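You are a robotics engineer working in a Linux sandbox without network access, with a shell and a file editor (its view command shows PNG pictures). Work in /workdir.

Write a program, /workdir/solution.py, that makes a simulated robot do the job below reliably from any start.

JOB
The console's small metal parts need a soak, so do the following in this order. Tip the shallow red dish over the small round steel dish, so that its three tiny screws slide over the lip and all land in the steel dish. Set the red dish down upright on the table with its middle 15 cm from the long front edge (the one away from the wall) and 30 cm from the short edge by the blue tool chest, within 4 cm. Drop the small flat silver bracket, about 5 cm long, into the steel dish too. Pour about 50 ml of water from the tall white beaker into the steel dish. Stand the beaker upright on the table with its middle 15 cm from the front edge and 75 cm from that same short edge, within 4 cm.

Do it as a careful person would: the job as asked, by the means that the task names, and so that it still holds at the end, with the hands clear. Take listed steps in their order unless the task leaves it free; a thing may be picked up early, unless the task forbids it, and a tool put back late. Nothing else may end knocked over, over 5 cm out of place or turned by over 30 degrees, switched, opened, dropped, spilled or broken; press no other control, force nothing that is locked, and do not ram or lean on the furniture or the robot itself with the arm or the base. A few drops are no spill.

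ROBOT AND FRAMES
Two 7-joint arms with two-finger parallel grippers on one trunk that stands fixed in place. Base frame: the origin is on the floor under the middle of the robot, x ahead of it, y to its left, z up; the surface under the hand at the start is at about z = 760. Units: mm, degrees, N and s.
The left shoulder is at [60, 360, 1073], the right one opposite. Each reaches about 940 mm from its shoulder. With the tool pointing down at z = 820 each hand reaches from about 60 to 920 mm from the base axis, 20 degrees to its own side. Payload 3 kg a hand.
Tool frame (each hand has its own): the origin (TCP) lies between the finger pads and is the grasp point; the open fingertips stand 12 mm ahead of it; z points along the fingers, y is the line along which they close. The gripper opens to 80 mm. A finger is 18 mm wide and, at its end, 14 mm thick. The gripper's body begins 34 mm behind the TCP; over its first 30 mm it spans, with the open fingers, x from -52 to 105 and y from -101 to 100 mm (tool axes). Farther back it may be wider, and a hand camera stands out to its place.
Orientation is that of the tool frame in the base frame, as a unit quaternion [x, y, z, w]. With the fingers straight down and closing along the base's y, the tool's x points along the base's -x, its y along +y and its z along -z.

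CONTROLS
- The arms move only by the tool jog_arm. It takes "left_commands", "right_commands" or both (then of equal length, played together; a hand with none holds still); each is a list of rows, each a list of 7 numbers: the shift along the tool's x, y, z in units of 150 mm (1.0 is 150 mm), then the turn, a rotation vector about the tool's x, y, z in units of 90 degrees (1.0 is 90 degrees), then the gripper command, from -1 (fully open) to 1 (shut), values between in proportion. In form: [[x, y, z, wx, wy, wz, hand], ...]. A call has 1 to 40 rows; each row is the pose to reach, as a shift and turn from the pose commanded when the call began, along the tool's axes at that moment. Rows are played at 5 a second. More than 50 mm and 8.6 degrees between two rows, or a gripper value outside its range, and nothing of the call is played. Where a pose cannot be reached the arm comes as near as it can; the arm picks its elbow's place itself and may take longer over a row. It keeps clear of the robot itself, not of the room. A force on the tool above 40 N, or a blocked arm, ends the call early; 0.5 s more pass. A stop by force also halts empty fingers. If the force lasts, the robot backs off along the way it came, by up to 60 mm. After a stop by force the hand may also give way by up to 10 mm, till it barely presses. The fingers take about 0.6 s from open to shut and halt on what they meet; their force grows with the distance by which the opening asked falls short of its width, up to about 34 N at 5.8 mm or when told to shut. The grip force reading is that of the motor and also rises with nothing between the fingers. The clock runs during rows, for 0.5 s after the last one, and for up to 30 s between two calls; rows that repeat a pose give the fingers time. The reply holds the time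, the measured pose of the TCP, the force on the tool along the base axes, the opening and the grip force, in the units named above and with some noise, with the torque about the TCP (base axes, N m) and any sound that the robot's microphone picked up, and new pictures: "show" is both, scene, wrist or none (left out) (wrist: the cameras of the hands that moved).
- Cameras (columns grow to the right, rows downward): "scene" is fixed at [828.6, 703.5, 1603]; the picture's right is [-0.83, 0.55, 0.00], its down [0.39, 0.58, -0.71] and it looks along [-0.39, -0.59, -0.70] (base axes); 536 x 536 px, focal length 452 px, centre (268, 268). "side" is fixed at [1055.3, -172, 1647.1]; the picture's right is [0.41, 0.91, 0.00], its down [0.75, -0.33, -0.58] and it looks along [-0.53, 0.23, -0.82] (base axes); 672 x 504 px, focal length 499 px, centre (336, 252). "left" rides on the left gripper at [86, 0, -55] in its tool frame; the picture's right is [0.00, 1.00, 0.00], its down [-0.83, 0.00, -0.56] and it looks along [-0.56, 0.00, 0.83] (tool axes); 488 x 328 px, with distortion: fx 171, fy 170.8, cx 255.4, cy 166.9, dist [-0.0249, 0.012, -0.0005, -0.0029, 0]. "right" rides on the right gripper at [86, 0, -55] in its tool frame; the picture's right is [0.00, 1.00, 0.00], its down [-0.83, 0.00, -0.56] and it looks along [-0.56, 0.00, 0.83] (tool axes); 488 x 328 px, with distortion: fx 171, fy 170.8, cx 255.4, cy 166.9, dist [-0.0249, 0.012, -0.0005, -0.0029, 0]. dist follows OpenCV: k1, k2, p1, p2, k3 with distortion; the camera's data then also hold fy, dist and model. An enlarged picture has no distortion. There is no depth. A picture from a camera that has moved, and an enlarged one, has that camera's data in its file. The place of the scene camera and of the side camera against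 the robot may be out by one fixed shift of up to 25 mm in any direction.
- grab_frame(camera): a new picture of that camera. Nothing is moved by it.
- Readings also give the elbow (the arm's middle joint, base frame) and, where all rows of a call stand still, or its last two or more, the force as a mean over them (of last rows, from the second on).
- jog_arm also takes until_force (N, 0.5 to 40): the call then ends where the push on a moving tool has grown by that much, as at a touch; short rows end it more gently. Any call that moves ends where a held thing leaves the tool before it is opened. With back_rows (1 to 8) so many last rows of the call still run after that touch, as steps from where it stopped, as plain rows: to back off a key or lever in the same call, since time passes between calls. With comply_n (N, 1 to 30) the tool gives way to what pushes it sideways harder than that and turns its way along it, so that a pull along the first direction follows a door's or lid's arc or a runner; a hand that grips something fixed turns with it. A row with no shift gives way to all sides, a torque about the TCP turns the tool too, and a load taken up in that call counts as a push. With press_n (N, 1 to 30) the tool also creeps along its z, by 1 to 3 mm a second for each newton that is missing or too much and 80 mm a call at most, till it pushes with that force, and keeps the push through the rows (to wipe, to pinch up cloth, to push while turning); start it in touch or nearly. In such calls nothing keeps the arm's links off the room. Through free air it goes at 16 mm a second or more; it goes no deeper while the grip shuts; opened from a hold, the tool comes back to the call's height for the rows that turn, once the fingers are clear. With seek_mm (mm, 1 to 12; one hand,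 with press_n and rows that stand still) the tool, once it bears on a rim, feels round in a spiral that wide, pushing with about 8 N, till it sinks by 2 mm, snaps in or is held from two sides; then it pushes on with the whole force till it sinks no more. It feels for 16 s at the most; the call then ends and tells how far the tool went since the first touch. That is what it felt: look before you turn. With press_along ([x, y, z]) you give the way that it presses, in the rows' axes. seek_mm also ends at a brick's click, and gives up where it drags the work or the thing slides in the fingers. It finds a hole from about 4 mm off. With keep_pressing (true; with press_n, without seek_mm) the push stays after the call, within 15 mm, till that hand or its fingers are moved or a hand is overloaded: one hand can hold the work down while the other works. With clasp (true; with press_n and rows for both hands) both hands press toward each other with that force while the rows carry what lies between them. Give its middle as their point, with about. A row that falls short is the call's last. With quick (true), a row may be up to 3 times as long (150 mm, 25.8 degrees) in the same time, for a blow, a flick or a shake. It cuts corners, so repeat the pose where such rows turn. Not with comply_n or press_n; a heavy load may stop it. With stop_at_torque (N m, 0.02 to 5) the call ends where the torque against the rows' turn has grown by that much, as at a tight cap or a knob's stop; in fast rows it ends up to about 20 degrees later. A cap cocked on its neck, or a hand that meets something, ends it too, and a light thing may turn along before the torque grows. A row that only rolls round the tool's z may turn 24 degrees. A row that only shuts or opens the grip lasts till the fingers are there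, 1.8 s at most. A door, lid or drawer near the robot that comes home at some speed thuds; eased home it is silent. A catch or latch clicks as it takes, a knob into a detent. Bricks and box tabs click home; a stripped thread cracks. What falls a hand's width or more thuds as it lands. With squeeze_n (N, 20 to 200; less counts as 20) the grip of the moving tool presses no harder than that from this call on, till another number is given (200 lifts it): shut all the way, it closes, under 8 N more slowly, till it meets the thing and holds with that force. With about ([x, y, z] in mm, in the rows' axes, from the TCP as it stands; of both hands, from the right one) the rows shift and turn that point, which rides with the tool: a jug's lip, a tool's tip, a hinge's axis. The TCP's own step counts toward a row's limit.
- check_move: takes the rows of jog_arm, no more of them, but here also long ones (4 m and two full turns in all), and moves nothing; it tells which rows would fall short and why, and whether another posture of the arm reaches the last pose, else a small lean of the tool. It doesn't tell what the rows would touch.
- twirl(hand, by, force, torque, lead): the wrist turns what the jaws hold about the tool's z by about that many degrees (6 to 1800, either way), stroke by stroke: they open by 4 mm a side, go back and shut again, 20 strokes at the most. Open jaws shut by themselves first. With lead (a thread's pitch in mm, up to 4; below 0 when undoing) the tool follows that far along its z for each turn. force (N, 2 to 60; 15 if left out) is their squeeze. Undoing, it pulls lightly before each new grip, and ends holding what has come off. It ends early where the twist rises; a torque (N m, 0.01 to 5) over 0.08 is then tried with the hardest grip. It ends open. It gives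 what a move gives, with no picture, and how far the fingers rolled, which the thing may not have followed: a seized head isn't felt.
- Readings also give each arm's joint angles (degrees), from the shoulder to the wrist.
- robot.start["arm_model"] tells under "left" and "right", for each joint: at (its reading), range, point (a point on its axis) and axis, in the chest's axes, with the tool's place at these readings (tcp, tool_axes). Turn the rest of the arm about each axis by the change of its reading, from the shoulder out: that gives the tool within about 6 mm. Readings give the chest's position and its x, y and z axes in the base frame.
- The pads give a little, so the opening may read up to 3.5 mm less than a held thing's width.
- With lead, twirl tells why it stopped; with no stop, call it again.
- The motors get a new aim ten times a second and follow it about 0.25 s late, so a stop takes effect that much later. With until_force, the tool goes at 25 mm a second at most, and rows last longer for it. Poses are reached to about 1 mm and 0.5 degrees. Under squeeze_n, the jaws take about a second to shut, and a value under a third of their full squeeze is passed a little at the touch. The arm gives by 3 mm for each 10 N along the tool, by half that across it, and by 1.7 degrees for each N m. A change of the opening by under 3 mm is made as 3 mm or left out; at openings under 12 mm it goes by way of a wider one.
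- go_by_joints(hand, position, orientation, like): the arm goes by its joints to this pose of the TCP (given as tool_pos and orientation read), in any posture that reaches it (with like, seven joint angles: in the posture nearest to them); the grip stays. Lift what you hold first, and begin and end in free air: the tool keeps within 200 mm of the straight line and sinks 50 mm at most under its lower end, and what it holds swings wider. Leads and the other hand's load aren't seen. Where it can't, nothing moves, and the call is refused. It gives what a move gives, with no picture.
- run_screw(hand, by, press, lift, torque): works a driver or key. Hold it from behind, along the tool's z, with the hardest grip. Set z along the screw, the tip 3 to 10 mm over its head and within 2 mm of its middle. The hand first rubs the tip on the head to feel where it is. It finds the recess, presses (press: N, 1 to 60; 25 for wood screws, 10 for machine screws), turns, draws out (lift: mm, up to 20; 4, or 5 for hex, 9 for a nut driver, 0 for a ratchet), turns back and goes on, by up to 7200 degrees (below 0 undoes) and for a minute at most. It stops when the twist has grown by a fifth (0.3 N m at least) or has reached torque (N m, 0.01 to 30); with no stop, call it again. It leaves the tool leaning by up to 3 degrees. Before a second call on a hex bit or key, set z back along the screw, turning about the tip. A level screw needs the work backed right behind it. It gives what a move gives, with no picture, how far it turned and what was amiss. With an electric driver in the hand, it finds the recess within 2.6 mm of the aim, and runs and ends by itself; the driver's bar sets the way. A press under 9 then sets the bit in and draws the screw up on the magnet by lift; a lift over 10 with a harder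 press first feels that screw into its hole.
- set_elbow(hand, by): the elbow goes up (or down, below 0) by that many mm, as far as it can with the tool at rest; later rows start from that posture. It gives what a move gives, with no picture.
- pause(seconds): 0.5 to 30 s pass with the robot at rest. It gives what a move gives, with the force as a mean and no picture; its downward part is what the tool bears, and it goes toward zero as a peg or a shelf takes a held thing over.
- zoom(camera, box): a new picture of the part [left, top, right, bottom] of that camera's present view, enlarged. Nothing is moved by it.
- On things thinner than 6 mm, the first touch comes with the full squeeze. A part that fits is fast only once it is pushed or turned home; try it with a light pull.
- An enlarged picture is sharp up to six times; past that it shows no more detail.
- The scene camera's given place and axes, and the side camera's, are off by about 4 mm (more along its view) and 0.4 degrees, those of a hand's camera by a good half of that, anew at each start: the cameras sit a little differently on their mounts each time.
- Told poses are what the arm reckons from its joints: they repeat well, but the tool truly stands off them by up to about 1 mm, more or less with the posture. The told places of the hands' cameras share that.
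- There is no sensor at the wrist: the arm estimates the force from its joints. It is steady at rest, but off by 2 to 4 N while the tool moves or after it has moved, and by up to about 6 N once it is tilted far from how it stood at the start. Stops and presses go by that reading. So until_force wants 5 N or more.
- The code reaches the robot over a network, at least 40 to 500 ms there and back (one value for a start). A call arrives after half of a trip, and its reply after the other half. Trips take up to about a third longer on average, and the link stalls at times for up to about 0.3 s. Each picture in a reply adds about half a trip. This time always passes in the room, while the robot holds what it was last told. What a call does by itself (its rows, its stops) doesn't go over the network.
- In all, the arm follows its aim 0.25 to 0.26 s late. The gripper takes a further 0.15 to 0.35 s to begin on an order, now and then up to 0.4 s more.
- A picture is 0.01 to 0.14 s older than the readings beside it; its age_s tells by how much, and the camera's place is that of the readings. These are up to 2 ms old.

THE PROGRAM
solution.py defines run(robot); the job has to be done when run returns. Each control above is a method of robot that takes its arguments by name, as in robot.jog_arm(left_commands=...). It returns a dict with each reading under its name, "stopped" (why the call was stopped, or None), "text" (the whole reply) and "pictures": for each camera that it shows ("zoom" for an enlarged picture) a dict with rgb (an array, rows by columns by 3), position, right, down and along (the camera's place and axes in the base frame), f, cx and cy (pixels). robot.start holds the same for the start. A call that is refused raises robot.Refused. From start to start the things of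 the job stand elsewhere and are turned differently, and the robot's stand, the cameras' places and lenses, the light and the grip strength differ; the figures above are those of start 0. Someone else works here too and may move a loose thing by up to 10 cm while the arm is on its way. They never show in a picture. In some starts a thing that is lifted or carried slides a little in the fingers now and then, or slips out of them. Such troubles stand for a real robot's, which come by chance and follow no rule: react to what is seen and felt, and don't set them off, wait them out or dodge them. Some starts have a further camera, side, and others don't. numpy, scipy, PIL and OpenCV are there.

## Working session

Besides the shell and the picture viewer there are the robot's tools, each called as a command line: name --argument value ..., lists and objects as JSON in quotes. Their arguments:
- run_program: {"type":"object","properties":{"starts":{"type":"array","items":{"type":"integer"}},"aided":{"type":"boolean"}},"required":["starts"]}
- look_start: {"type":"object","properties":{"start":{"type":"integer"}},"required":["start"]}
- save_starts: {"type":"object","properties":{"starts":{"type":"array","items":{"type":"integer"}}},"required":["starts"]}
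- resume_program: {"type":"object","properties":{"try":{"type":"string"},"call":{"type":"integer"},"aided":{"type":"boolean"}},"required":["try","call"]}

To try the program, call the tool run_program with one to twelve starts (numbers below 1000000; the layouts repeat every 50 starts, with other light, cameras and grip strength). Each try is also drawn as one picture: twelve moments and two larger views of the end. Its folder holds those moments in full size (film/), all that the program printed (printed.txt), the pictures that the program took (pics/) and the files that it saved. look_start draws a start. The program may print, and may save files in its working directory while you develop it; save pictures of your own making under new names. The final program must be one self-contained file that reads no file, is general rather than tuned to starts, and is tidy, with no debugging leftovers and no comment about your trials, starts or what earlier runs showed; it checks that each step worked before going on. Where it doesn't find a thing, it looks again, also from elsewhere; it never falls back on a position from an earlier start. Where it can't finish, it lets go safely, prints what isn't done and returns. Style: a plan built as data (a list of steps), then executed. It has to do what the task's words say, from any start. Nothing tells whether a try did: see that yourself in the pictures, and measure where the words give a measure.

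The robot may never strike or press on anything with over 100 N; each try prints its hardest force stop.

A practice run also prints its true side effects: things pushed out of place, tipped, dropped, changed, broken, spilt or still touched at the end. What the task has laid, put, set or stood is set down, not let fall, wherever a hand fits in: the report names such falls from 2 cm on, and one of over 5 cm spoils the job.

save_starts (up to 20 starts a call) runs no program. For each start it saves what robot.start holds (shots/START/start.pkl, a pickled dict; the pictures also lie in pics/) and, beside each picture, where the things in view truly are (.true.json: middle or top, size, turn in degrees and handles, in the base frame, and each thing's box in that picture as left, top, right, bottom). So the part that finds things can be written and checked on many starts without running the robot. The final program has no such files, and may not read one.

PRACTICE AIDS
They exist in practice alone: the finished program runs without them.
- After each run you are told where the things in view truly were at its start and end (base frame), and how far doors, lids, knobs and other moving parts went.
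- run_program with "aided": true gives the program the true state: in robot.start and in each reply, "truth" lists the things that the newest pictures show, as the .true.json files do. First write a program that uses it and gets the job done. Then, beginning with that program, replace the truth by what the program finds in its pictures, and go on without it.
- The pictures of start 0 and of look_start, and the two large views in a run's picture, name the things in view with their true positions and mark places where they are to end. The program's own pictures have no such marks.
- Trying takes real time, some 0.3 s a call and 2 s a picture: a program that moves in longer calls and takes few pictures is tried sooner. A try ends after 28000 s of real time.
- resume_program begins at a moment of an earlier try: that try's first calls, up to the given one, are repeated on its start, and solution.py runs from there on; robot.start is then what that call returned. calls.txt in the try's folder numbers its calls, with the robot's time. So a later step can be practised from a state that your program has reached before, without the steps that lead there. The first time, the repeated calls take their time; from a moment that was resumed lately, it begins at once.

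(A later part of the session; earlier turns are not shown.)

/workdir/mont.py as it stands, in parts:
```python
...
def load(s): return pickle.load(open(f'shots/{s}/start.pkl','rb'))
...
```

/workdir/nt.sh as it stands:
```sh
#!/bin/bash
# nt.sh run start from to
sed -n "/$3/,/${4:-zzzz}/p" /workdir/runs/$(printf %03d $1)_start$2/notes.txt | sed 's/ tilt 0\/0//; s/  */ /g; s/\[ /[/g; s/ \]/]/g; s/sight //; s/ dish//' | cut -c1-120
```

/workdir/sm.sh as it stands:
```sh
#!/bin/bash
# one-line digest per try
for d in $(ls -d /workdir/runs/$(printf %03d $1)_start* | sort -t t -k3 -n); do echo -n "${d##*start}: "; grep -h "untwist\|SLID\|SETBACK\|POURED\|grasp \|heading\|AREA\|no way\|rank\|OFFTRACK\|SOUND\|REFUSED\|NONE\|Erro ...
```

run_program --starts '[63,68,69,70,71,72,73,74,75,76]' --aided true

```text
start 63: the program ran to its end; ended at 310 s after 236 calls; force stops 0; side effects: none; picture: runs/044_start63/film.png
truly, at the start (base frame, mm): screw dish middle [840.0, -240.0, 770.0], turned -90.0 degrees; steel rinse dish middle [502.0, -210.0, 778.0], turned 20.0 degrees; work table middle [880.0, 200.0, 383.0], turned -90.0 degrees; drive bracket middle [730.0, -78.0, 765.0], turned 94.0 degrees; water beaker middle [416.0, 429.0, 825.0], turned -128.0 degrees; alcohol bottle cap middle [674.0, 122.0, 924.0], turned -88.0 degrees; flux bottle nozzle cap middle [680.0, 184.0, 857.0], turned -90.0 degrees; isopropyl alcohol bottle middle [674.0, 122.0, 844.0], turned -88.0 degrees; soldering station power key middle [790.0, -322.0, 846.0], slid to -0.0 (shut 0.0, open 2.0); soldering iron lead middle [680.0, -356.0, 769.0]; temperature dial middle [832.0, -374.0, 853.0], turned to -120.0 degrees (shut -120.0, open 120.0); flux bottle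 middle [680.0, 184.0, 803.0], turned -90.0 degrees; soldering station middle [820.0, -350.0, 802.0], turned -90.0 degrees; console front cover middle [730.0, 101.0, 785.0], turned -90.0 degrees; soldering iron middle [807.0, -465.0, 800.0], turned 0.0 degrees
truly, at the end (base frame, mm): screw dish middle [520.0, -369.0, 770.0], turned -47.0 degrees; steel rinse dish middle [502.0, -210.0, 778.0], turned 20.0 degrees; work table middle [880.0, 200.0, 383.0], turned -90.0 degrees; drive bracket middle [499.0, -201.0, 769.0], turned 111.0 degrees; water beaker middle [521.0, 81.0, 825.0], turned -158.0 degrees
truly, parts that move: soldering station power key slides from 0 (shut) to 2 (open) mm: -0 at the start, -0 to -0 on the way, -0 at the end; temperature dial turns from -120 (shut) to 120 (open) degrees: -120 at the start, -120 to -120 on the way, -120 at the end; cooling fan rotor turns from 0 (shut) to 360 (open) degrees: -0 at the start, -0 to -0 on the way, -0 at the end; near box latch turns from 0 (shut) to 90 (open) degrees: -0 at the start, -0 to -0 on the way, -0 at the end; resistor box lid turns from 0 (shut) to 105 (open) degrees: -0 at the start, -0 to -0 on the way, -0 at the end; far box latch turns from 0 (shut) to 90 (open) degrees: -0 at the start, -0 to -0 on the way, -0 at the end; brass wool slides from 0 (shut) to 12 (open) mm: -0 at the start, -0 to -0 on the way, -0 at the end; fume extractor key slides from 0 (shut) to 2 (open) mm: -0 at the start, -0 to -0 on the way, -0 at the end

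start 68: the program ran to its end; ended at 321 s after 232 calls; force stops 0; side effects: none; picture: runs/044_start68/film.png
truly, at the start (base frame, mm): screw dish middle [740.0, -140.0, 770.0], turned -90.0 degrees; steel rinse dish middle [451.0, -37.0, 778.0], turned -74.0 degrees; work table middle [780.0, 300.0, 383.0], turned -90.0 degrees; drive bracket middle [566.0, -25.0, 765.0], turned 67.0 degrees; water beaker middle [381.0, 196.0, 825.0], turned 45.0 degrees; alcohol bottle cap middle [574.0, 222.0, 924.0], turned -89.0 degrees; flux bottle nozzle cap middle [580.0, 284.0, 857.0], turned -90.0 degrees; isopropyl alcohol bottle middle [574.0, 222.0, 844.0], turned -89.0 degrees; flux bottle middle [580.0, 284.0, 803.0], turned -90.0 degrees; console front cover middle [630.0, 201.0, 785.0], turned -90.0 degrees; cooling fan rotor middle [725.0, 163.0, 813.0], turned to -0.0 degrees (shut 0.0, open 360.0); yellow jumper wire middle [768.0, 327.0, 835.0]; red jumper wire middle [772.0, 316.0, 829.0]; green jumper wire middle [766.0, 313.0, 822.0]; black jumper wire middle [774.0, 323.0, 830.0]; brown jumper wire middle [778.0, 327.0, 828.0]
truly, at the end (base frame, mm): screw dish middle [414.0, -276.0, 770.0], turned -63.0 degrees; steel rinse dish middle [451.0, -37.0, 778.0], turned -74.0 degrees; work table middle [780.0, 300.0, 383.0], turned -90.0 degrees; drive bracket middle [427.0, -33.0, 772.0], turned 81.0 degrees; water beaker middle [414.0, 177.0, 825.0], turned 46.0 degrees; alcohol bottle cap middle [574.0, 222.0, 924.0], turned -89.0 degrees; flux bottle nozzle cap middle [580.0, 284.0, 857.0], turned -90.0 degrees; flux bottle middle [580.0, 284.0, 803.0], turned -90.0 degrees; brass wool middle [670.0, -460.0, 782.0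], slid to -0.0 (shut 0.0, open 12.0); isopropyl alcohol bottle middle [574.0, 222.0, 844.0], turned -89.0 degrees; brass wool tip cleaner middle [670.0, -460.0, 774.0], turned -90.0 degrees; soldering iron middle [707.0, -365.0, 800.0], turned 0.0 degrees; resistor bundle middle [657.0, 393.0, 765.0], turned -88.0 degrees
truly, parts that move: cooling fan rotor turns from 0 (shut) to 360 (open) degrees: -0 at the start, -0 to -0 on the way, -0 at the end; brass wool slides from 0 (shut) to 12 (open) mm: -0 at the start, -0 to -0 on the way, -0 at the end; resistor box lid turns from 0 (shut) to 105 (open) degrees: -0 at the start, -0 to -0 on the way, -0 at the end; soldering station power key slides from 0 (shut) to 2 (open) mm: -0 at the start, -0 to -0 on the way, -0 at the end; temperature dial turns from -120 (shut) to 120 (open) degrees: -120 at the start, -120 to -120 on the way, -120 at the end

start 69: the program ran to its end; ended at 383 s after 232 calls; force stops 0; side effects: none; picture: runs/044_start69/film.png
truly, at the start (base frame, mm): screw dish middle [740.0, -140.0, 770.0], turned -90.0 degrees; steel rinse dish middle [421.0, -93.0, 778.0], turned 157.0 degrees; work table middle [780.0, 300.0, 383.0], turned -90.0 degrees; drive bracket middle [641.0, -11.0, 765.0], turned 129.0 degrees; water beaker middle [436.0, 370.0, 825.0], turned -127.0 degrees; alcohol bottle cap middle [574.0, 222.0, 924.0], turned -89.0 degrees; flux bottle nozzle cap middle [580.0, 284.0, 857.0], turned -90.0 degrees; isopropyl alcohol bottle middle [574.0, 222.0, 844.0], turned -89.0 degrees; soldering station power key middle [690.0, -222.0, 846.0], slid to -0.0 (shut 0.0, open 2.0); yellow jumper wire middle [768.0, 327.0, 835.0]; red jumper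 wire middle [772.0, 316.0, 829.0]; black jumper wire middle [774.0, 323.0, 830.0]; temperature dial middle [732.0, -274.0, 853.0], turned to -120.0 degrees (shut -120.0, open 120.0); green jumper wire middle [766.0, 313.0, 822.0]; brown jumper wire middle [778.0, 327.0, 828.0]; blue jumper wire middle [779.0, 320.0, 825.0]
truly, at the end (base frame, mm): screw dish middle [414.0, -272.0, 770.0], turned -64.0 degrees; steel rinse dish middle [421.0, -93.0, 778.0], turned 157.0 degrees; work table middle [780.0, 300.0, 383.0], turned -90.0 degrees; drive bracket middle [431.0, -102.0, 771.0], turned 144.0 degrees; water beaker middle [414.0, 182.0, 825.0], turned -143.0 degrees; alcohol bottle cap middle [574.0, 222.0, 924.0], turned -89.0 degrees; flux bottle nozzle cap middle [580.0, 284.0, 857.0], turned -90.0 degrees; flux bottle middle [580.0, 284.0, 803.0], turned -90.0 degrees; brass wool middle [670.0, -460.0, 782.0], slid to -0.0 (shut 0.0, open 12.0); isopropyl alcohol bottle middle [574.0, 222.0, 844.0], turned -89.0 degrees; brass wool tip cleaner middle [670.0, -460.0, 774.0], turned -90.0 degrees; soldering iron middle [707.0, -365.0, 800.0], turned 0.0 degrees; resistor bundle middle [657.0, 393.0, 765.0], turned -88.0 degrees
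truly, parts that move: soldering station power key slides from 0 (shut) to 2 (open) mm: -0 at the start, -0 to -0 on the way, -0 at the end; temperature dial turns from -120 (shut) to 120 (open) degrees: -120 at the start, -120 to -120 on the way, -120 at the end; cooling fan rotor turns from 0 (shut) to 360 (open) degrees: -0 at the start, -0 to -0 on the way, -0 at the end; brass wool slides from 0 (shut) to 12 (open) mm: -0 at the start, -0 to -0 on the way, -0 at the end; resistor box lid turns from 0 (shut) to 105 (open) degrees: -0 at the start, -0 to -0 on the way, -0 at the end; near box latch turns from 0 (shut) to 90 (open) degrees: -0 at the start, -0 to -0 on the way, -0 at the end

start 70: the program ran to its end; ended at 359 s after 231 calls; force stops 0; side effects: none; picture: runs/044_start70/film.png
truly, at the start (base frame, mm): screw dish middle [740.0, -140.0, 770.0], turned -90.0 degrees; steel rinse dish middle [373.0, -63.0, 778.0], turned 79.0 degrees; work table middle [780.0, 300.0, 383.0], turned -90.0 degrees; drive bracket middle [618.0, 9.0, 765.0], turned -17.0 degrees; water beaker middle [471.0, 493.0, 825.0], turned -12.0 degrees; alcohol bottle cap middle [574.0, 222.0, 924.0], turned -89.0 degrees; flux bottle nozzle cap middle [580.0, 284.0, 857.0], turned -90.0 degrees; isopropyl alcohol bottle middle [574.0, 222.0, 844.0], turned -89.0 degrees; temperature dial middle [732.0, -274.0, 853.0], turned to -120.0 degrees (shut -120.0, open 120.0); yellow jumper wire middle [768.0, 327.0, 835.0]; flux bottle middle [580.0, 284.0, 803.0], turned -90.0 degrees; soldering station power key middle [690.0, -222.0, 846.0], slid to -0.0 (shut 0.0, open 2.0); red jumper wire middle [772.0, 316.0, 829.0]; black jumper wire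 middle [774.0, 323.0, 830.0]; green jumper wire middle [766.0, 313.0, 822.0]; brown jumper wire middle [778.0, 327.0, 828.0]
truly, at the end (base frame, mm): screw dish middle [419.0, -271.0, 770.0], turned -125.0 degrees; steel rinse dish middle [373.0, -63.0, 778.0], turned 79.0 degrees; work table middle [780.0, 300.0, 383.0], turned -90.0 degrees; drive bracket middle [374.0, -63.0, 769.0], turned -17.0 degrees; water beaker middle [423.0, 180.0, 825.0], turned -42.0 degrees; alcohol bottle cap middle [574.0, 222.0, 924.0], turned -89.0 degrees; flux bottle nozzle cap middle [580.0, 284.0, 857.0], turned -90.0 degrees; flux bottle middle [580.0, 284.0, 803.0], turned -90.0 degrees; brass wool middle [670.0, -460.0, 782.0], slid to -0.0 (shut 0.0, open 12.0); isopropyl alcohol bottle middle [574.0, 222.0, 844.0], turned -89.0 degrees; near box latch middle [674.0, 441.0, 778.0], turned to -0.0 degrees (shut 0.0, open 90.0); brass wool tip cleaner middle [670.0, -460.0, 774.0], turned -90.0 degrees; soldering iron middle [707.0, -365.0, 800.0], turned 0.0 degrees; resistor bundle middle [657.0, 393.0, 765.0], turned -88.0 degrees
truly, parts that move: temperature dial turns from -120 (shut) to 120 (open) degrees: -120 at the start, -120 to -120 on the way, -120 at the end; soldering station power key slides from 0 (shut) to 2 (open) mm: -0 at the start, -0 to -0 on the way, -0 at the end; brass wool slides from 0 (shut) to 12 (open) mm: -0 at the start, -0 to -0 on the way, -0 at the end; cooling fan rotor turns from 0 (shut) to 360 (open) degrees: -0 at the start, -0 to -0 on the way, -0 at the end; near box latch turns from 0 (shut) to 90 (open) degrees: -0 at the start, -0 to -0 on the way, -0 at the end; resistor box lid turns from 0 (shut) to 105 (open) degrees: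 -0 at the start, -0 to -0 on the way, -0 at the end; far box latch turns from 0 (shut) to 90 (open) degrees: -0 at the start, -0 to -0 on the way, -0 at the end; fume extractor key slides from 0 (shut) to 2 (open) mm: -0 at the start, -0 to -0 on the way, -0 at the end

start 71: the program ran to its end; ended at 404 s after 287 calls; force stops 0; side effects: rinse dish was pushed out of place; picture: runs/044_start71/film.png
truly, at the start (base frame, mm): screw dish middle [790.0, -190.0, 770.0], turned -90.0 degrees; steel rinse dish middle [487.0, -28.0, 778.0], turned -157.0 degrees; work table middle [830.0, 250.0, 383.0], turned -90.0 degrees; drive bracket middle [653.0, -32.0, 765.0], turned 180.0 degrees; water beaker middle [601.0, 365.0, 825.0], turned 40.0 degrees; alcohol bottle cap middle [624.0, 172.0, 924.0], turned -89.0 degrees; soldering station power key middle [740.0, -272.0, 846.0], slid to -0.0 (shut 0.0, open 2.0); flux bottle nozzle cap middle [630.0, 234.0, 857.0], turned -90.0 degrees; soldering iron lead middle [630.0, -306.0, 769.0]; isopropyl alcohol bottle middle [624.0, 172.0, 844.0], turned -89.0 degrees; temperature dial middle [782.0, -324.0, 853.0], turned to -120.0 degrees (shut -120.0, open 120.0); soldering station middle [770.0, -300.0, 802.0], turned -90.0 degrees; practice board middle [705.0, -145.0, 770.0], turned -90.0 degrees; flux bottle middle [630.0, 234.0, 803.0], turned -90.0 degrees; soldering iron middle [757.0, -415.0, 800.0], turned 0.0 degrees; console front cover middle [680.0, 151.0, 785.0], turned -90.0 degrees
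truly, at the end (base frame, mm): screw dish middle [468.0, -318.0, 770.0], turned -105.0 degrees; steel rinse dish middle [399.0, 10.0, 778.0], turned -97.0 degrees; work table middle [830.0, 250.0, 383.0], turned -90.0 degrees; drive bracket middle [397.0, 10.0, 771.0], turned -175.0 degrees; water beaker middle [468.0, 134.0, 825.0], turned 8.0 degrees; alcohol bottle cap middle [624.0, 172.0, 924.0], turned -89.0 degrees; flux bottle nozzle cap middle [630.0, 234.0, 857.0], turned -90.0 degrees; soldering iron lead middle [630.0, -306.0, 769.0]; brass wool middle [720.0, -510.0, 782.0], slid to -0.0 (shut 0.0, open 12.0)
truly, parts that move: soldering station power key slides from 0 (shut) to 2 (open) mm: -0 at the start, -0 to -0 on the way, -0 at the end; temperature dial turns from -120 (shut) to 120 (open) degrees: -120 at the start, -120 to -120 on the way, -120 at the end; cooling fan rotor turns from 0 (shut) to 360 (open) degrees: -0 at the start, -0 to -0 on the way, -0 at the end; resistor box lid turns from 0 (shut) to 105 (open) degrees: -0 at the start, -0 to -0 on the way, -0 at the end; brass wool slides from 0 (shut) to 12 (open) mm: -0 at the start, -0 to -0 on the way, -0 at the end; fume extractor key slides from 0 (shut) to 2 (open) mm: -0 at the start, -0 to -0 on the way, -0 at the end; near box latch turns from 0 (shut) to 90 (open) degrees: -0 at the start, -0 to -0 on the way, -0 at the end; far box latch turns from 0 (shut) to 90 (open) degrees: -0 at the start, -0 to -0 on the way, -0 at the end
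Could not tip the screws into the steel dish yet: the red dish is sliding out of the fingers
Could not drop the bracket into the steel dish yet: the bracket is no longer at its place

start 72: the program ran to its end; ended at 298 s after 232 calls; force stops 0; side effects: none; picture: runs/044_start72/film.png
truly, at the start (base frame, mm): screw dish middle [740.0, -140.0, 770.0], turned -90.0 degrees; steel rinse dish middle [419.0, 8.0, 778.0], turned 101.0 degrees; work table middle [780.0, 300.0, 383.0], turned -90.0 degrees; drive bracket middle [574.0, -2.0, 765.0], turned 176.0 degrees; water beaker middle [542.0, 434.0, 825.0], turned 40.0 degrees; alcohol bottle cap middle [574.0, 222.0, 924.0], turned -89.0 degrees; flux bottle nozzle cap middle [580.0, 284.0, 857.0], turned -90.0 degrees; isopropyl alcohol bottle middle [574.0, 222.0, 844.0], turned -89.0 degrees; soldering station power key middle [690.0, -222.0, 846.0], slid to -0.0 (shut 0.0, open 2.0); flux bottle middle [580.0, 284.0, 803.0], turned -90.0 degrees; temperature dial middle [732.0, -274.0, 853.0], turned to -120.0 degrees (shut -120.0, open 120.0); soldering iron lead middle [580.0, -256.0, 769.0]; yellow jumper wire middle [768.0, 327.0, 835.0]; red jumper wire middle [772.0, 316.0, 829.0]; black jumper wire middle [774.0, 323.0, 830.0]; green jumper wire middle [766.0, 313.0, 822.0]
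truly, at the end (base frame, mm): screw dish middle [420.0, -269.0, 770.0], turned -64.0 degrees; steel rinse dish middle [419.0, 8.0, 778.0], turned 101.0 degrees; work table middle [780.0, 300.0, 383.0], turned -90.0 degrees; drive bracket middle [427.0, 4.0, 769.0], turned -173.0 degrees; water beaker middle [420.0, 183.0, 825.0], turned 25.0 degrees; alcohol bottle cap middle [574.0, 222.0, 924.0], turned -89.0 degrees; flux bottle nozzle cap middle [580.0, 284.0, 857.0], turned -90.0 degrees; flux bottle middle [580.0, 284.0, 803.0], turned -90.0 degrees; brass wool middle [670.0, -460.0, 782.0], slid to -0.0 (shut 0.0, open 12.0); isopropyl alcohol bottle middle [574.0, 222.0, 844.0], turned -89.0 degrees; brass wool tip cleaner middle [670.0, -460.0, 774.0], turned -90.0 degrees; soldering iron middle [707.0, -365.0, 800.0], turned 0.0 degrees; resistor bundle middle [657.0, 393.0, 765.0], turned -88.0 degrees
truly, parts that move: soldering station power key slides from 0 (shut) to 2 (open) mm: -0 at the start, -0 to -0 on the way, -0 at the end; temperature dial turns from -120 (shut) to 120 (open) degrees: -120 at the start, -120 to -120 on the way, -120 at the end; brass wool slides from 0 (shut) to 12 (open) mm: -0 at the start, -0 to -0 on the way, -0 at the end; cooling fan rotor turns from 0 (shut) to 360 (open) degrees: -0 at the start, -0 to -0 on the way, -0 at the end; resistor box lid turns from 0 (shut) to 105 (open) degrees: -0 at the start, -0 to -0 on the way, -0 at the end; fume extractor key slides from 0 (shut) to 2 (open) mm: -0 at the start, -0 to -0 on the way, -0 at the end; near box latch turns from 0 (shut) to 90 (open) degrees: -0 at the start, -0 to -0 on the way, -0 at the end; far box latch turns from 0 (shut) to 90 (open) degrees: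 -0 at the start, -0 to -0 on the way, -0 at the end

start 73: the program ran to its end; ended at 323 s after 233 calls; force stops 0; side effects: none; picture: runs/044_start73/film.png
truly, at the start (base frame, mm): screw dish middle [690.0, -140.0, 770.0], turned -90.0 degrees; steel rinse dish middle [395.0, -53.0, 778.0], turned 55.0 degrees; work table middle [730.0, 300.0, 383.0], turned -90.0 degrees; drive bracket middle [496.0, 26.0, 765.0], turned -39.0 degrees; water beaker middle [412.0, 197.0, 825.0], turned 82.0 degrees; alcohol bottle cap middle [524.0, 222.0, 924.0], turned -89.0 degrees; flux bottle nozzle cap middle [530.0, 284.0, 857.0], turned -90.0 degrees; isopropyl alcohol bottle middle [524.0, 222.0, 844.0], turned -89.0 degrees; soldering station power key middle [640.0, -222.0, 846.0], slid to -0.0 (shut 0.0, open 2.0); cooling fan rotor middle [675.0, 163.0, 813.0], turned to -0.0 degrees (shut 0.0, open 360.0); temperature dial middle [682.0, -274.0, 853.0], turned to -120.0 degrees (shut -120.0, open 120.0); console front cover middle [580.0, 201.0, 785.0], turned -90.0 degrees; soldering iron lead middle [530.0, -256.0, 769.0]; flux bottle middle [530.0, 284.0, 803.0], turned -90.0 degrees; yellow jumper wire middle [718.0, 327.0, 835.0]; red jumper wire middle [722.0, 316.0, 829.0]
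truly, at the end (base frame, mm): screw dish middle [367.0, -274.0, 770.0], turned -79.0 degrees; steel rinse dish middle [395.0, -53.0, 778.0], turned 55.0 degrees; work table middle [730.0, 300.0, 383.0], turned -90.0 degrees; drive bracket middle [392.0, -62.0, 769.0], turned -22.0 degrees; water beaker middle [358.0, 191.0, 825.0], turned 68.0 degrees; alcohol bottle cap middle [524.0, 222.0, 924.0], turned -89.0 degrees; flux bottle nozzle cap middle [530.0, 284.0, 857.0], turned -90.0 degrees; brass wool middle [620.0, -460.0, 782.0], slid to -0.0 (shut 0.0, open 12.0); flux bottle middle [530.0, 284.0, 803.0], turned -90.0 degrees; brass wool tip cleaner middle [620.0, -460.0, 774.0], turned -90.0 degrees; soldering iron middle [657.0, -365.0, 800.0], turned 0.0 degrees; isopropyl alcohol bottle middle [524.0, 222.0, 844.0], turned -89.0 degrees; resistor bundle middle [607.0, 393.0, 765.0], turned -88.0 degrees; programmer board middle [711.0, 405.0, 814.0], turned 82.0 degrees; temperature dial middle [682.0, -274.0, 853.0], turned to -120.0 degrees (shut -120.0, open 120.0); resistor box lid middle [669.0, 385.0, 791.0], turned to -0.0 degrees (shut 0.0, open 105.0)
truly, parts that move: soldering station power key slides from 0 (shut) to 2 (open) mm: -0 at the start, -0 to -0 on the way, -0 at the end; cooling fan rotor turns from 0 (shut) to 360 (open) degrees: -0 at the start, -0 to -0 on the way, -0 at the end; temperature dial turns from -120 (shut) to 120 (open) degrees: -120 at the start, -120 to -120 on the way, -120 at the end; brass wool slides from 0 (shut) to 12 (open) mm: -0 at the start, -0 to -0 on the way, -0 at the end; resistor box lid turns from 0 (shut) to 105 (open) degrees: -0 at the start, -0 to -0 on the way, -0 at the end; fume extractor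 key slides from 0 (shut) to 2 (open) mm: -0 at the start, -0 to -0 on the way, -0 at the end

start 74: the program ran to its end; ended at 331 s after 232 calls; force stops 0; side effects: none; picture: runs/044_start74/film.png
truly, at the start (base frame, mm): screw dish middle [690.0, -140.0, 770.0], turned -90.0 degrees; steel rinse dish middle [300.0, -86.0, 778.0], turned 79.0 degrees; work table middle [730.0, 300.0, 383.0], turned -90.0 degrees; drive bracket middle [521.0, 32.0, 765.0], turned 9.0 degrees; water beaker middle [345.0, 454.0, 825.0], turned -155.0 degrees; alcohol bottle cap middle [524.0, 222.0, 924.0], turned -89.0 degrees; flux bottle nozzle cap middle [530.0, 284.0, 857.0], turned -90.0 degrees; soldering station power key middle [640.0, -222.0, 846.0], slid to -0.0 (shut 0.0, open 2.0); isopropyl alcohol bottle middle [524.0, 222.0, 844.0], turned -89.0 degrees; temperature dial middle [682.0, -274.0, 853.0], turned to -120.0 degrees (shut -120.0, open 120.0); flux bottle middle [530.0, 284.0, 803.0], turned -90.0 degrees; console front cover middle [580.0, 201.0, 785.0], turned -90.0 degrees; cooling fan rotor middle [675.0, 163.0, 813.0], turned to -0.0 degrees (shut 0.0, open 360.0); soldering station middle [670.0, -250.0, 802.0], turned -90.0 degrees; yellow jumper wire middle [718.0, 327.0, 835.0]; red jumper wire middle [722.0, 316.0, 829.0]
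truly, at the end (base frame, mm): screw dish middle [368.0, -272.0, 770.0], turned -122.0 degrees; steel rinse dish middle [300.0, -86.0, 778.0], turned 79.0 degrees; work table middle [730.0, 300.0, 383.0], turned -90.0 degrees; drive bracket middle [310.0, -86.0, 769.0], turned -1.0 degrees; water beaker middle [370.0, 183.0, 825.0], turned -166.0 degrees; alcohol bottle cap middle [524.0, 222.0, 924.0], turned -89.0 degrees; flux bottle nozzle cap middle [530.0, 284.0, 857.0], turned -90.0 degrees; brass wool middle [620.0, -460.0, 782.0], slid to -0.0 (shut 0.0, open 12.0); flux bottle middle [530.0, 284.0, 803.0], turned -90.0 degrees; brass wool tip cleaner middle [620.0, -460.0, 774.0], turned -90.0 degrees; soldering iron middle [657.0, -365.0, 800.0], turned 0.0 degrees; isopropyl alcohol bottle middle [524.0, 222.0, 844.0], turned -89.0 degrees; resistor bundle middle [607.0, 393.0, 765.0], turned -88.0 degrees; programmer board middle [711.0, 405.0, 814.0], turned 82.0 degrees; resistor box lid middle [669.0, 385.0, 791.0], turned to -0.0 degrees (shut 0.0, open 105.0); temperature dial middle [682.0, -274.0, 853.0], turned to -120.0 degrees (shut -120.0, open 120.0)
truly, parts that move: soldering station power key slides from 0 (shut) to 2 (open) mm: -0 at the start, -0 to -0 on the way, -0 at the end; temperature dial turns from -120 (shut) to 120 (open) degrees: -120 at the start, -120 to -120 on the way, -120 at the end; cooling fan rotor turns from 0 (shut) to 360 (open) degrees: -0 at the start, -0 to -0 on the way, -0 at the end; brass wool slides from 0 (shut) to 12 (open) mm: -0 at the start, -0 to -0 on the way, -0 at the end; resistor box lid turns from 0 (shut) to 105 (open) degrees: -0 at the start, -0 to -0 on the way, -0 at the end; far box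 latch turns from 0 (shut) to 90 (open) degrees: -0 at the start, -0 to -0 on the way, -0 at the end; fume extractor key slides from 0 (shut) to 2 (open) mm: -0 at the start, -0 to -0 on the way, -0 at the end

start 75: the program ran to its end; ended at 353 s after 232 calls; force stops 0; side effects: none; picture: runs/044_start75/film.png
truly, at the start (base frame, mm): screw dish middle [690.0, -90.0, 770.0], turned -90.0 degrees; steel rinse dish middle [345.0, -15.0, 778.0], turned 152.0 degrees; work table middle [730.0, 350.0, 383.0], turned -90.0 degrees; drive bracket middle [586.0, 30.0, 765.0], turned 177.0 degrees; water beaker middle [371.0, 496.0, 825.0], turned 123.0 degrees; alcohol bottle cap middle [524.0, 272.0, 924.0], turned -88.0 degrees; flux bottle nozzle cap middle [530.0, 334.0, 857.0], turned -90.0 degrees; soldering station power key middle [640.0, -172.0, 846.0], slid to -0.0 (shut 0.0, open 2.0); isopropyl alcohol bottle middle [524.0, 272.0, 844.0], turned -88.0 degrees; temperature dial middle [682.0, -224.0, 853.0], turned to -120.0 degrees (shut -120.0, open 120.0); flux bottle middle [530.0, 334.0, 803.0], turned -90.0 degrees; soldering iron lead middle [530.0, -206.0, 769.0]; console front cover middle [580.0, 251.0, 785.0], turned -90.0 degrees; soldering station middle [670.0, -200.0, 802.0], turned -90.0 degrees; cooling fan rotor middle [675.0, 213.0, 813.0], turned to -0.0 degrees (shut 0.0, open 360.0); yellow jumper wire middle [718.0, 377.0, 835.0]
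truly, at the end (base frame, mm): screw dish middle [363.0, -223.0, 770.0], turned -63.0 degrees; steel rinse dish middle [345.0, -15.0, 778.0], turned 152.0 degrees; work table middle [730.0, 350.0, 383.0], turned -90.0 degrees; drive bracket middle [340.0, -20.0, 771.0], turned -168.0 degrees; water beaker middle [369.0, 234.0, 825.0], turned 98.0 degrees; alcohol bottle cap middle [524.0, 272.0, 924.0], turned -88.0 degrees; flux bottle nozzle cap middle [530.0, 334.0, 857.0], turned -90.0 degrees; flux bottle middle [530.0, 334.0, 803.0], turned -90.0 degrees; isopropyl alcohol bottle middle [524.0, 272.0, 844.0], turned -88.0 degrees; brass wool middle [620.0, -410.0, 782.0], slid to -0.0 (shut 0.0, open 12.0); near box latch middle [623.0, 491.0, 778.0], turned to -0.0 degrees (shut 0.0, open 90.0); resistor bundle middle [606.0, 443.0, 765.0], turned -88.0 degrees; brass wool tip cleaner middle [620.0, -410.0, 774.0], turned -90.0 degrees; resistor box lid middle [668.0, 435.0, 791.0], turned to -0.0 degrees (shut 0.0, open 105.0); programmer board middle [711.0, 455.0, 814.0], turned 82.0 degrees; yellow jumper wire middle [718.0, 377.0, 835.0]
truly, parts that move: soldering station power key slides from 0 (shut) to 2 (open) mm: -0 at the start, -0 to -0 on the way, -0 at the end; temperature dial turns from -120 (shut) to 120 (open) degrees: -120 at the start, -120 to -120 on the way, -120 at the end; cooling fan rotor turns from 0 (shut) to 360 (open) degrees: -0 at the start, -0 to -0 on the way, -0 at the end; brass wool slides from 0 (shut) to 12 (open) mm: -0 at the start, -0 to -0 on the way, -0 at the end; near box latch turns from 0 (shut) to 90 (open) degrees: -0 at the start, -0 to -0 on the way, -0 at the end; resistor box lid turns from 0 (shut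) to 105 (open) degrees: -0 at the start, -0 to -0 on the way, -0 at the end; far box latch turns from 0 (shut) to 90 (open) degrees: -0 at the start, -0 to -0 on the way, -0 at the end; fume extractor key slides from 0 (shut) to 2 (open) mm: -0 at the start, -0 to -0 on the way, -0 at the end

start 76: the program ran to its end; ended at 382 s after 251 calls; force stops 0; side effects: none; picture: runs/044_start76/film.png
truly, at the start (base frame, mm): screw dish middle [690.0, -90.0, 770.0], turned -90.0 degrees; steel rinse dish middle [371.0, 86.0, 778.0], turned -135.0 degrees; work table middle [730.0, 350.0, 383.0], turned -90.0 degrees; drive bracket middle [552.0, 87.0, 765.0], turned 125.0 degrees; water beaker middle [285.0, 514.0, 825.0], turned -6.0 degrees; alcohol bottle cap middle [524.0, 272.0, 924.0], turned -89.0 degrees; flux bottle nozzle cap middle [530.0, 334.0, 857.0], turned -90.0 degrees; soldering station power key middle [640.0, -172.0, 846.0], slid to -0.0 (shut 0.0, open 2.0); temperature dial middle [682.0, -224.0, 853.0], turned to -120.0 degrees (shut -120.0, open 120.0); isopropyl alcohol bottle middle [524.0, 272.0, 844.0], turned -89.0 degrees; flux bottle middle [530.0, 334.0, 803.0], turned -90.0 degrees; soldering station middle [670.0, -200.0, 802.0], turned -90.0 degrees; soldering iron lead middle [530.0, -206.0, 769.0]; practice board middle [605.0, -45.0, 770.0], turned -90.0 degrees; yellow jumper wire middle [718.0, 377.0, 835.0]; console front cover middle [580.0, 251.0, 785.0], turned -90.0 degrees
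truly, at the end (base frame, mm): screw dish middle [365.0, -219.0, 770.0], turned -91.0 degrees; steel rinse dish middle [371.0, 86.0, 778.0], turned -135.0 degrees; work table middle [730.0, 350.0, 383.0], turned -90.0 degrees; drive bracket middle [373.0, 87.0, 769.0], turned 132.0 degrees; water beaker middle [367.0, 234.0, 825.0], turned -6.0 degrees; alcohol bottle cap middle [524.0, 272.0, 924.0], turned -89.0 degrees; flux bottle nozzle cap middle [530.0, 334.0, 857.0], turned -90.0 degrees; flux bottle middle [530.0, 334.0, 803.0], turned -90.0 degrees; isopropyl alcohol bottle middle [524.0, 272.0, 844.0], turned -89.0 degrees; near box latch middle [624.0, 491.0, 778.0], turned to -0.0 degrees (shut 0.0, open 90.0); brass wool middle [620.0, -410.0, 782.0], slid to -0.0 (shut 0.0, open 12.0); resistor bundle middle [607.0, 443.0, 765.0], turned -88.0 degrees; brass wool tip cleaner middle [620.0, -410.0, 774.0], turned -90.0 degrees; resistor box lid middle [669.0, 435.0, 791.0], turned to -0.0 degrees (shut 0.0, open 105.0); programmer board middle [711.0, 455.0, 814.0], turned 82.0 degrees; yellow jumper wire middle [718.0, 377.0, 835.0]
truly, parts that move: soldering station power key slides from 0 (shut) to 2 (open) mm: -0 at the start, -0 to -0 on the way, -0 at the end; temperature dial turns from -120 (shut) to 120 (open) degrees: -120 at the start, -120 to -120 on the way, -120 at the end; brass wool slides from 0 (shut) to 12 (open) mm: -0 at the start, -0 to -0 on the way, -0 at the end; cooling fan rotor turns from 0 (shut) to 360 (open) degrees: -0 at the start, -0 to -0 on the way, -0 at the end; near box latch turns from 0 (shut) to 90 (open) degrees: -0 at the start, -0 to -0 on the way, -0 at the end; resistor box lid turns from 0 (shut) to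 105 (open) degrees: -0 at the start, -0 to -0 on the way, -0 at the end; far box latch turns from 0 (shut) to 90 (open) degrees: -0 at the start, -0 to -0 on the way, -0 at the end; fume extractor key slides from 0 (shut) to 2 (open) mm: -0 at the start, -0 to -0 on the way, -0 at the end
Could not drop the bracket into the steel dish yet: the bracket is no longer at its place
```

```bash
cd /workdir && ./sm.sh 44; python - <<'E'
import pickle,numpy as np
L,_=pickle.load(open('runs/044_start71/log.pkl','rb'))
last=None
for i,(n,k,r) in enumerate(L):
    for t in r.get('truth') or []:
        if t['name']=='steel rinse dish' and t['centre']!=last:
            print(i,n,r.get('time_s'),t['centre'],t.get('yaw')); last=t['centre']
E
```

```text
63: R287;gR 2 18 [15 -18 0];h-75;R0;A247;A245;gR 14 32 [-86 0 -0];A1108;Ur;gL 293 30 [-0 -1 0];h-120;.;POURED 49 324;
68: R285;gR 3 18 [0 -18 -0];h-45;R0;A223;A213;gR 12 62 [-24 0 -0];A855;Ur;gL 88 30 [0 -1 0];h-90;.;POURED 52 286;
69: R283;gR 6 18 [-0 -18 -0];h-60;R0;A257;A251;gR 9 32 [-52 0 20];A1054;Ur;gL 108 30 [-0 -1 -0];h-105;.;POURED 52 327;
70: R281;gR 5 18 [14 -18 12];h-75;R0;A247;A265;gR 11 62 [74 0 -0];A1181;gL 49 30 [-0 -1 -0];h-120;.;POURED 52 287;
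71: R294;gR 4 18 [15 -18 0];h-75;seat 11 SLID err [0 0 0] tilt 0/3 2;SB@105 red is sliding out of fingers;sight right steel 0 NONE;R329;gR 39 18 [15 -18 0];h-90;R0;A307;A306;gR 26 32 [-0 0 -20];sight left bracket 0 NONE;SB@186 bracket is no longer at its place;A305;gR 9 62 [90 0 -0];A1340;Ur;gL 88 30 [-0 -1 -0];h-120;.;POURED 54 375;
72: R276;gR 4 18 [-0 -18 -0];h-60;R0;A299;A281;gR 23 32 [-4 0 -0];A1273;Ur;gL 103 30 [-0 -1 -0];h-105;.;POURED 50 381;
73: R278;gR 8 18 [14 -18 12];h-60;R0;A232;A228;gR 24 62 [52 0 -0];A1098;Ur;gL 32 30 [-0 -1 -0];h-105;.;POURED 51 290;
74: R282;gR 9 18 [15 -18 11];h-90;R0;A265;A259;gR 32 32 [10 -0 0];A1162;Ur;gL 190 30 [-15 -1 0];h-135;.;POURED 50 294;
75: R272;gR 9 18 [15 -18 11];h-75;seat 5 SLID err [5 1 -2] tilt 56/57 2;R0;A275;A280;gR 7 62 [88 -0 0];A1226;Ur;gL 167 30 [0 -1 0];h-135;.;POURED 52 343;
76: R304;gR 9 18 [15 -18 12];h-75;seat 4 SLID err [2 1 -2] tilt 56/57 3;R0;A332;A365;gR 15 62 [36 0 -20];sight right bracket 0 NONE;sight left bracket 0 NONE;SB@149 bracket is no longer at its place;A337;sight right bracket 0 NONE;gR 12 62 [50 0 -20];A1332;Ur;gL 212 30 [-0 -1 12];h-90;.;POURED 52 356;
0 start 0.0 [487.0, -28.0, 778.0] -157.0
104 jog_arm 156.4 [399.0, 10.0, 778.0] -97.0
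```

```bash
cd /workdir && ./nt.sh 44 71 "== tip" "== pour"
```

```text
[78 107s] == tip the screws into the steel
[84 124s] right steel 1.00 0.03 [486.8 -27.6] err [-0.2 0.4 -0.5] 
[88 128s] right red 0.92 -0.87 [789.2 -189.7] err [-0.8 0.3 -0.5] 
[88 128s] AREA red 294.72
[90 134s] grasp right 4.01 18 [15. -18. 0.1]
[93 136s] right red 0.89 -0.55 [788.1 -189.1] err [-1.9 0.9 -0.5] 
[96 141s] right red 0.79 -0.82 [787.4 -189.1] err [-2.6 0.9 -0.5] 
[99 146s] bite 6.70 [777.3 -150.9 776.9] [-1.3, 0.4, 0.4]
[100 148s] shut 3.50 [777.6 -150.9 777.6] [-0.5, 1.6, 2.4] [22.3, 60.1, -3.7, 68.6, -18.8, 54.5, 16.8]
[102 149s] seat 1.00 err [0.6 -0.6 0.4] tilt 4/4 3.50
[103 149s] route [10, 18, 22, 23, 23, 23, 22, 19, 18, 19, 31, 31, 31, 32, 32, 32, 31, 31, 31, 28, 0, 0]
[104 156s] heading -75
[105 156s] seat 11.00 SLID err [0.6 0.6 0.] tilt 0/3 2.90
[105 156s] SETBACK the red is sliding out of the fingers
[108 159s] route [-1, -1, -1, 0]
[110 162s] seat 0.50 err [1.2 -0.3 0.5] tilt 0/3 2.90
[111 164s] STOP stopped in row 4 (right hand): the force on the tool changed by as much as was asked; the commanded pose
[111 164s] down 1.30 [-3.1, -1.9, 1.4]
[118 174s] right steel 0.00 NONE
[120 174s] right steel 0.99 0.49 [398.9 10.5] err [-0.1 0.5 -0.5] 
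[124 177s] right red 0.91 -1.34 [457.4 74.7] err [-0.6 0.7 -0.5] 
[124 177s] AREA red 329.76
[126 182s] grasp right 39.52 18 [15. -18.1 0.]
[129 183s] right red 0.98 -0.75 [456.9 75.2] err [-1.1 1.2 -0.5] 
[132 188s] right red 0.93 -0.78 [456.4 75.2] err [-1.6 1.2 -0.5] 
[135 193s] bite 6.10 [446.4 113.4 776.9] [-1.5, 0.9, 0.0]
[136 195s] shut 4.10 [446.5 113.5 777.3] [-1.8, -0.4, 3.5] [52.1, 41.8, 2.0, 101.2, -20.5, 50.8, 53.8]
[138 196s] seat 1.00 err [0.5 -0.5 -0.3] tilt 4/4 3.80
[139 196s] route [13, 13, 0, 0, 0, 0]
[140 200s] heading -90
[141 200s] seat 0.50 err [-0.5 0.2 0.3] tilt 0/1 3.80
[144 204s] seat 1.00 err [0.7 0.1 -0.5] tilt 56/56 3.80
[146 204s] right steel 0.83 0.06 [399.3 11.1] err [0.3 1.1 -0.5] 
[148 212s] tilted 56 104 [399.1 69.5 871.4] [-6.8, 29.1, 59.1, 140.0, 39.6, -1.2, 3.4]
[149 212s] seat 2.50 err [0.7 -1. -0.] tilt 56/56 3.20
[152 217s] route [0, 28, 31, 31, 31, 31, 31, 31, 31, 15, 0, 0, 0, 0, 0, 0, 0, 0, 0, 0, 0, 0]
[154 224s] seat 2.00 err [0.3 -0.5 0.3] tilt 0/2 2.90
[155 226s] STOP stopped in row 4 (right hand): the force on the tool changed by as much as was asked; the commanded pose
[155 226s] down 2.41 [-1.5, 0.0, -1.0]
[161 232s] right red 0.96 -1.45 [467.4 -317.4] err [-0.6 0.6 -0.5] 
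[161 232s] AREA red 0.00
[165 236s] right steel 1.00 0.10 [399. 10.7] err [0. 0.7 -0.5] 
[165 236s] AREA steel 307.68
[165 236s] == set the red down
[169 240s] right red 0.97 -1.27 [467.5 -317.3] err [-0.5 0.7 -0.5] 
[169 240s] == drop the bracket into the steel
[173 245s] right steel 1.00 0.34 [398.9 10.9] err [-0.1 0.9 -0.5] 
[173 245s] AREA steel 306.72
[177 249s] right bracket 0.61 [652. -31.5] err [-1. 0.5 0.] 0 deg 
[179 255s] grasp right 26.93 32 [-0. 0. -20.]
[182 257s] right bracket 0.51 [661. -31.5] err [8. 0.5 0.] 0 deg 
[185 263s] right bracket 0.33 [669. -31.5] err [16. 0.5 0.] 0 deg 
[186 263s] left bracket 0.02 NONE
[186 263s] SETBACK the bracket is no longer at its place
[192 272s] right steel 1.00 0.17 [399.2 10.6] err [0.2 0.6 -0.5] 
[192 272s] AREA steel 305.92
[196 276s] right bracket 0.61 [653. -31.5] err [0. 0.5 0.] 0 deg 
[198 284s] grasp right 9.66 62 [90. 0. -0.]
[201 286s] right bracket 0.60 [652.5 -31.5] err [-0.5 0.5 0.] -2 deg 
[204 292s] right bracket 0.52 [651. -32.5] err [-2. -0.5 0.] -2 deg 
[206 298s] shut 43.20 [652.8 -31.4 773.4] [0.6, 0.8, 1.1] [35.2, 46.9, -6.8, 94.9, 7.7, 38.7, -65.4]
[208 299s] route [-34, -34, -34, -34, -34, -34, -34, -4, -2, -2, -2, -5, -5, 0]
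[211 304s] right steel 0.97 0.16 [398.9 10.5] err [-0.1 0.5 -0.5] 
[218 312s] right steel 1.00 0.11 [399. 10.7] err [0. 0.7 -0.5] 
[218 312s] AREA steel 1340.80
[218 312s] == pour 50 ml into the steel
```

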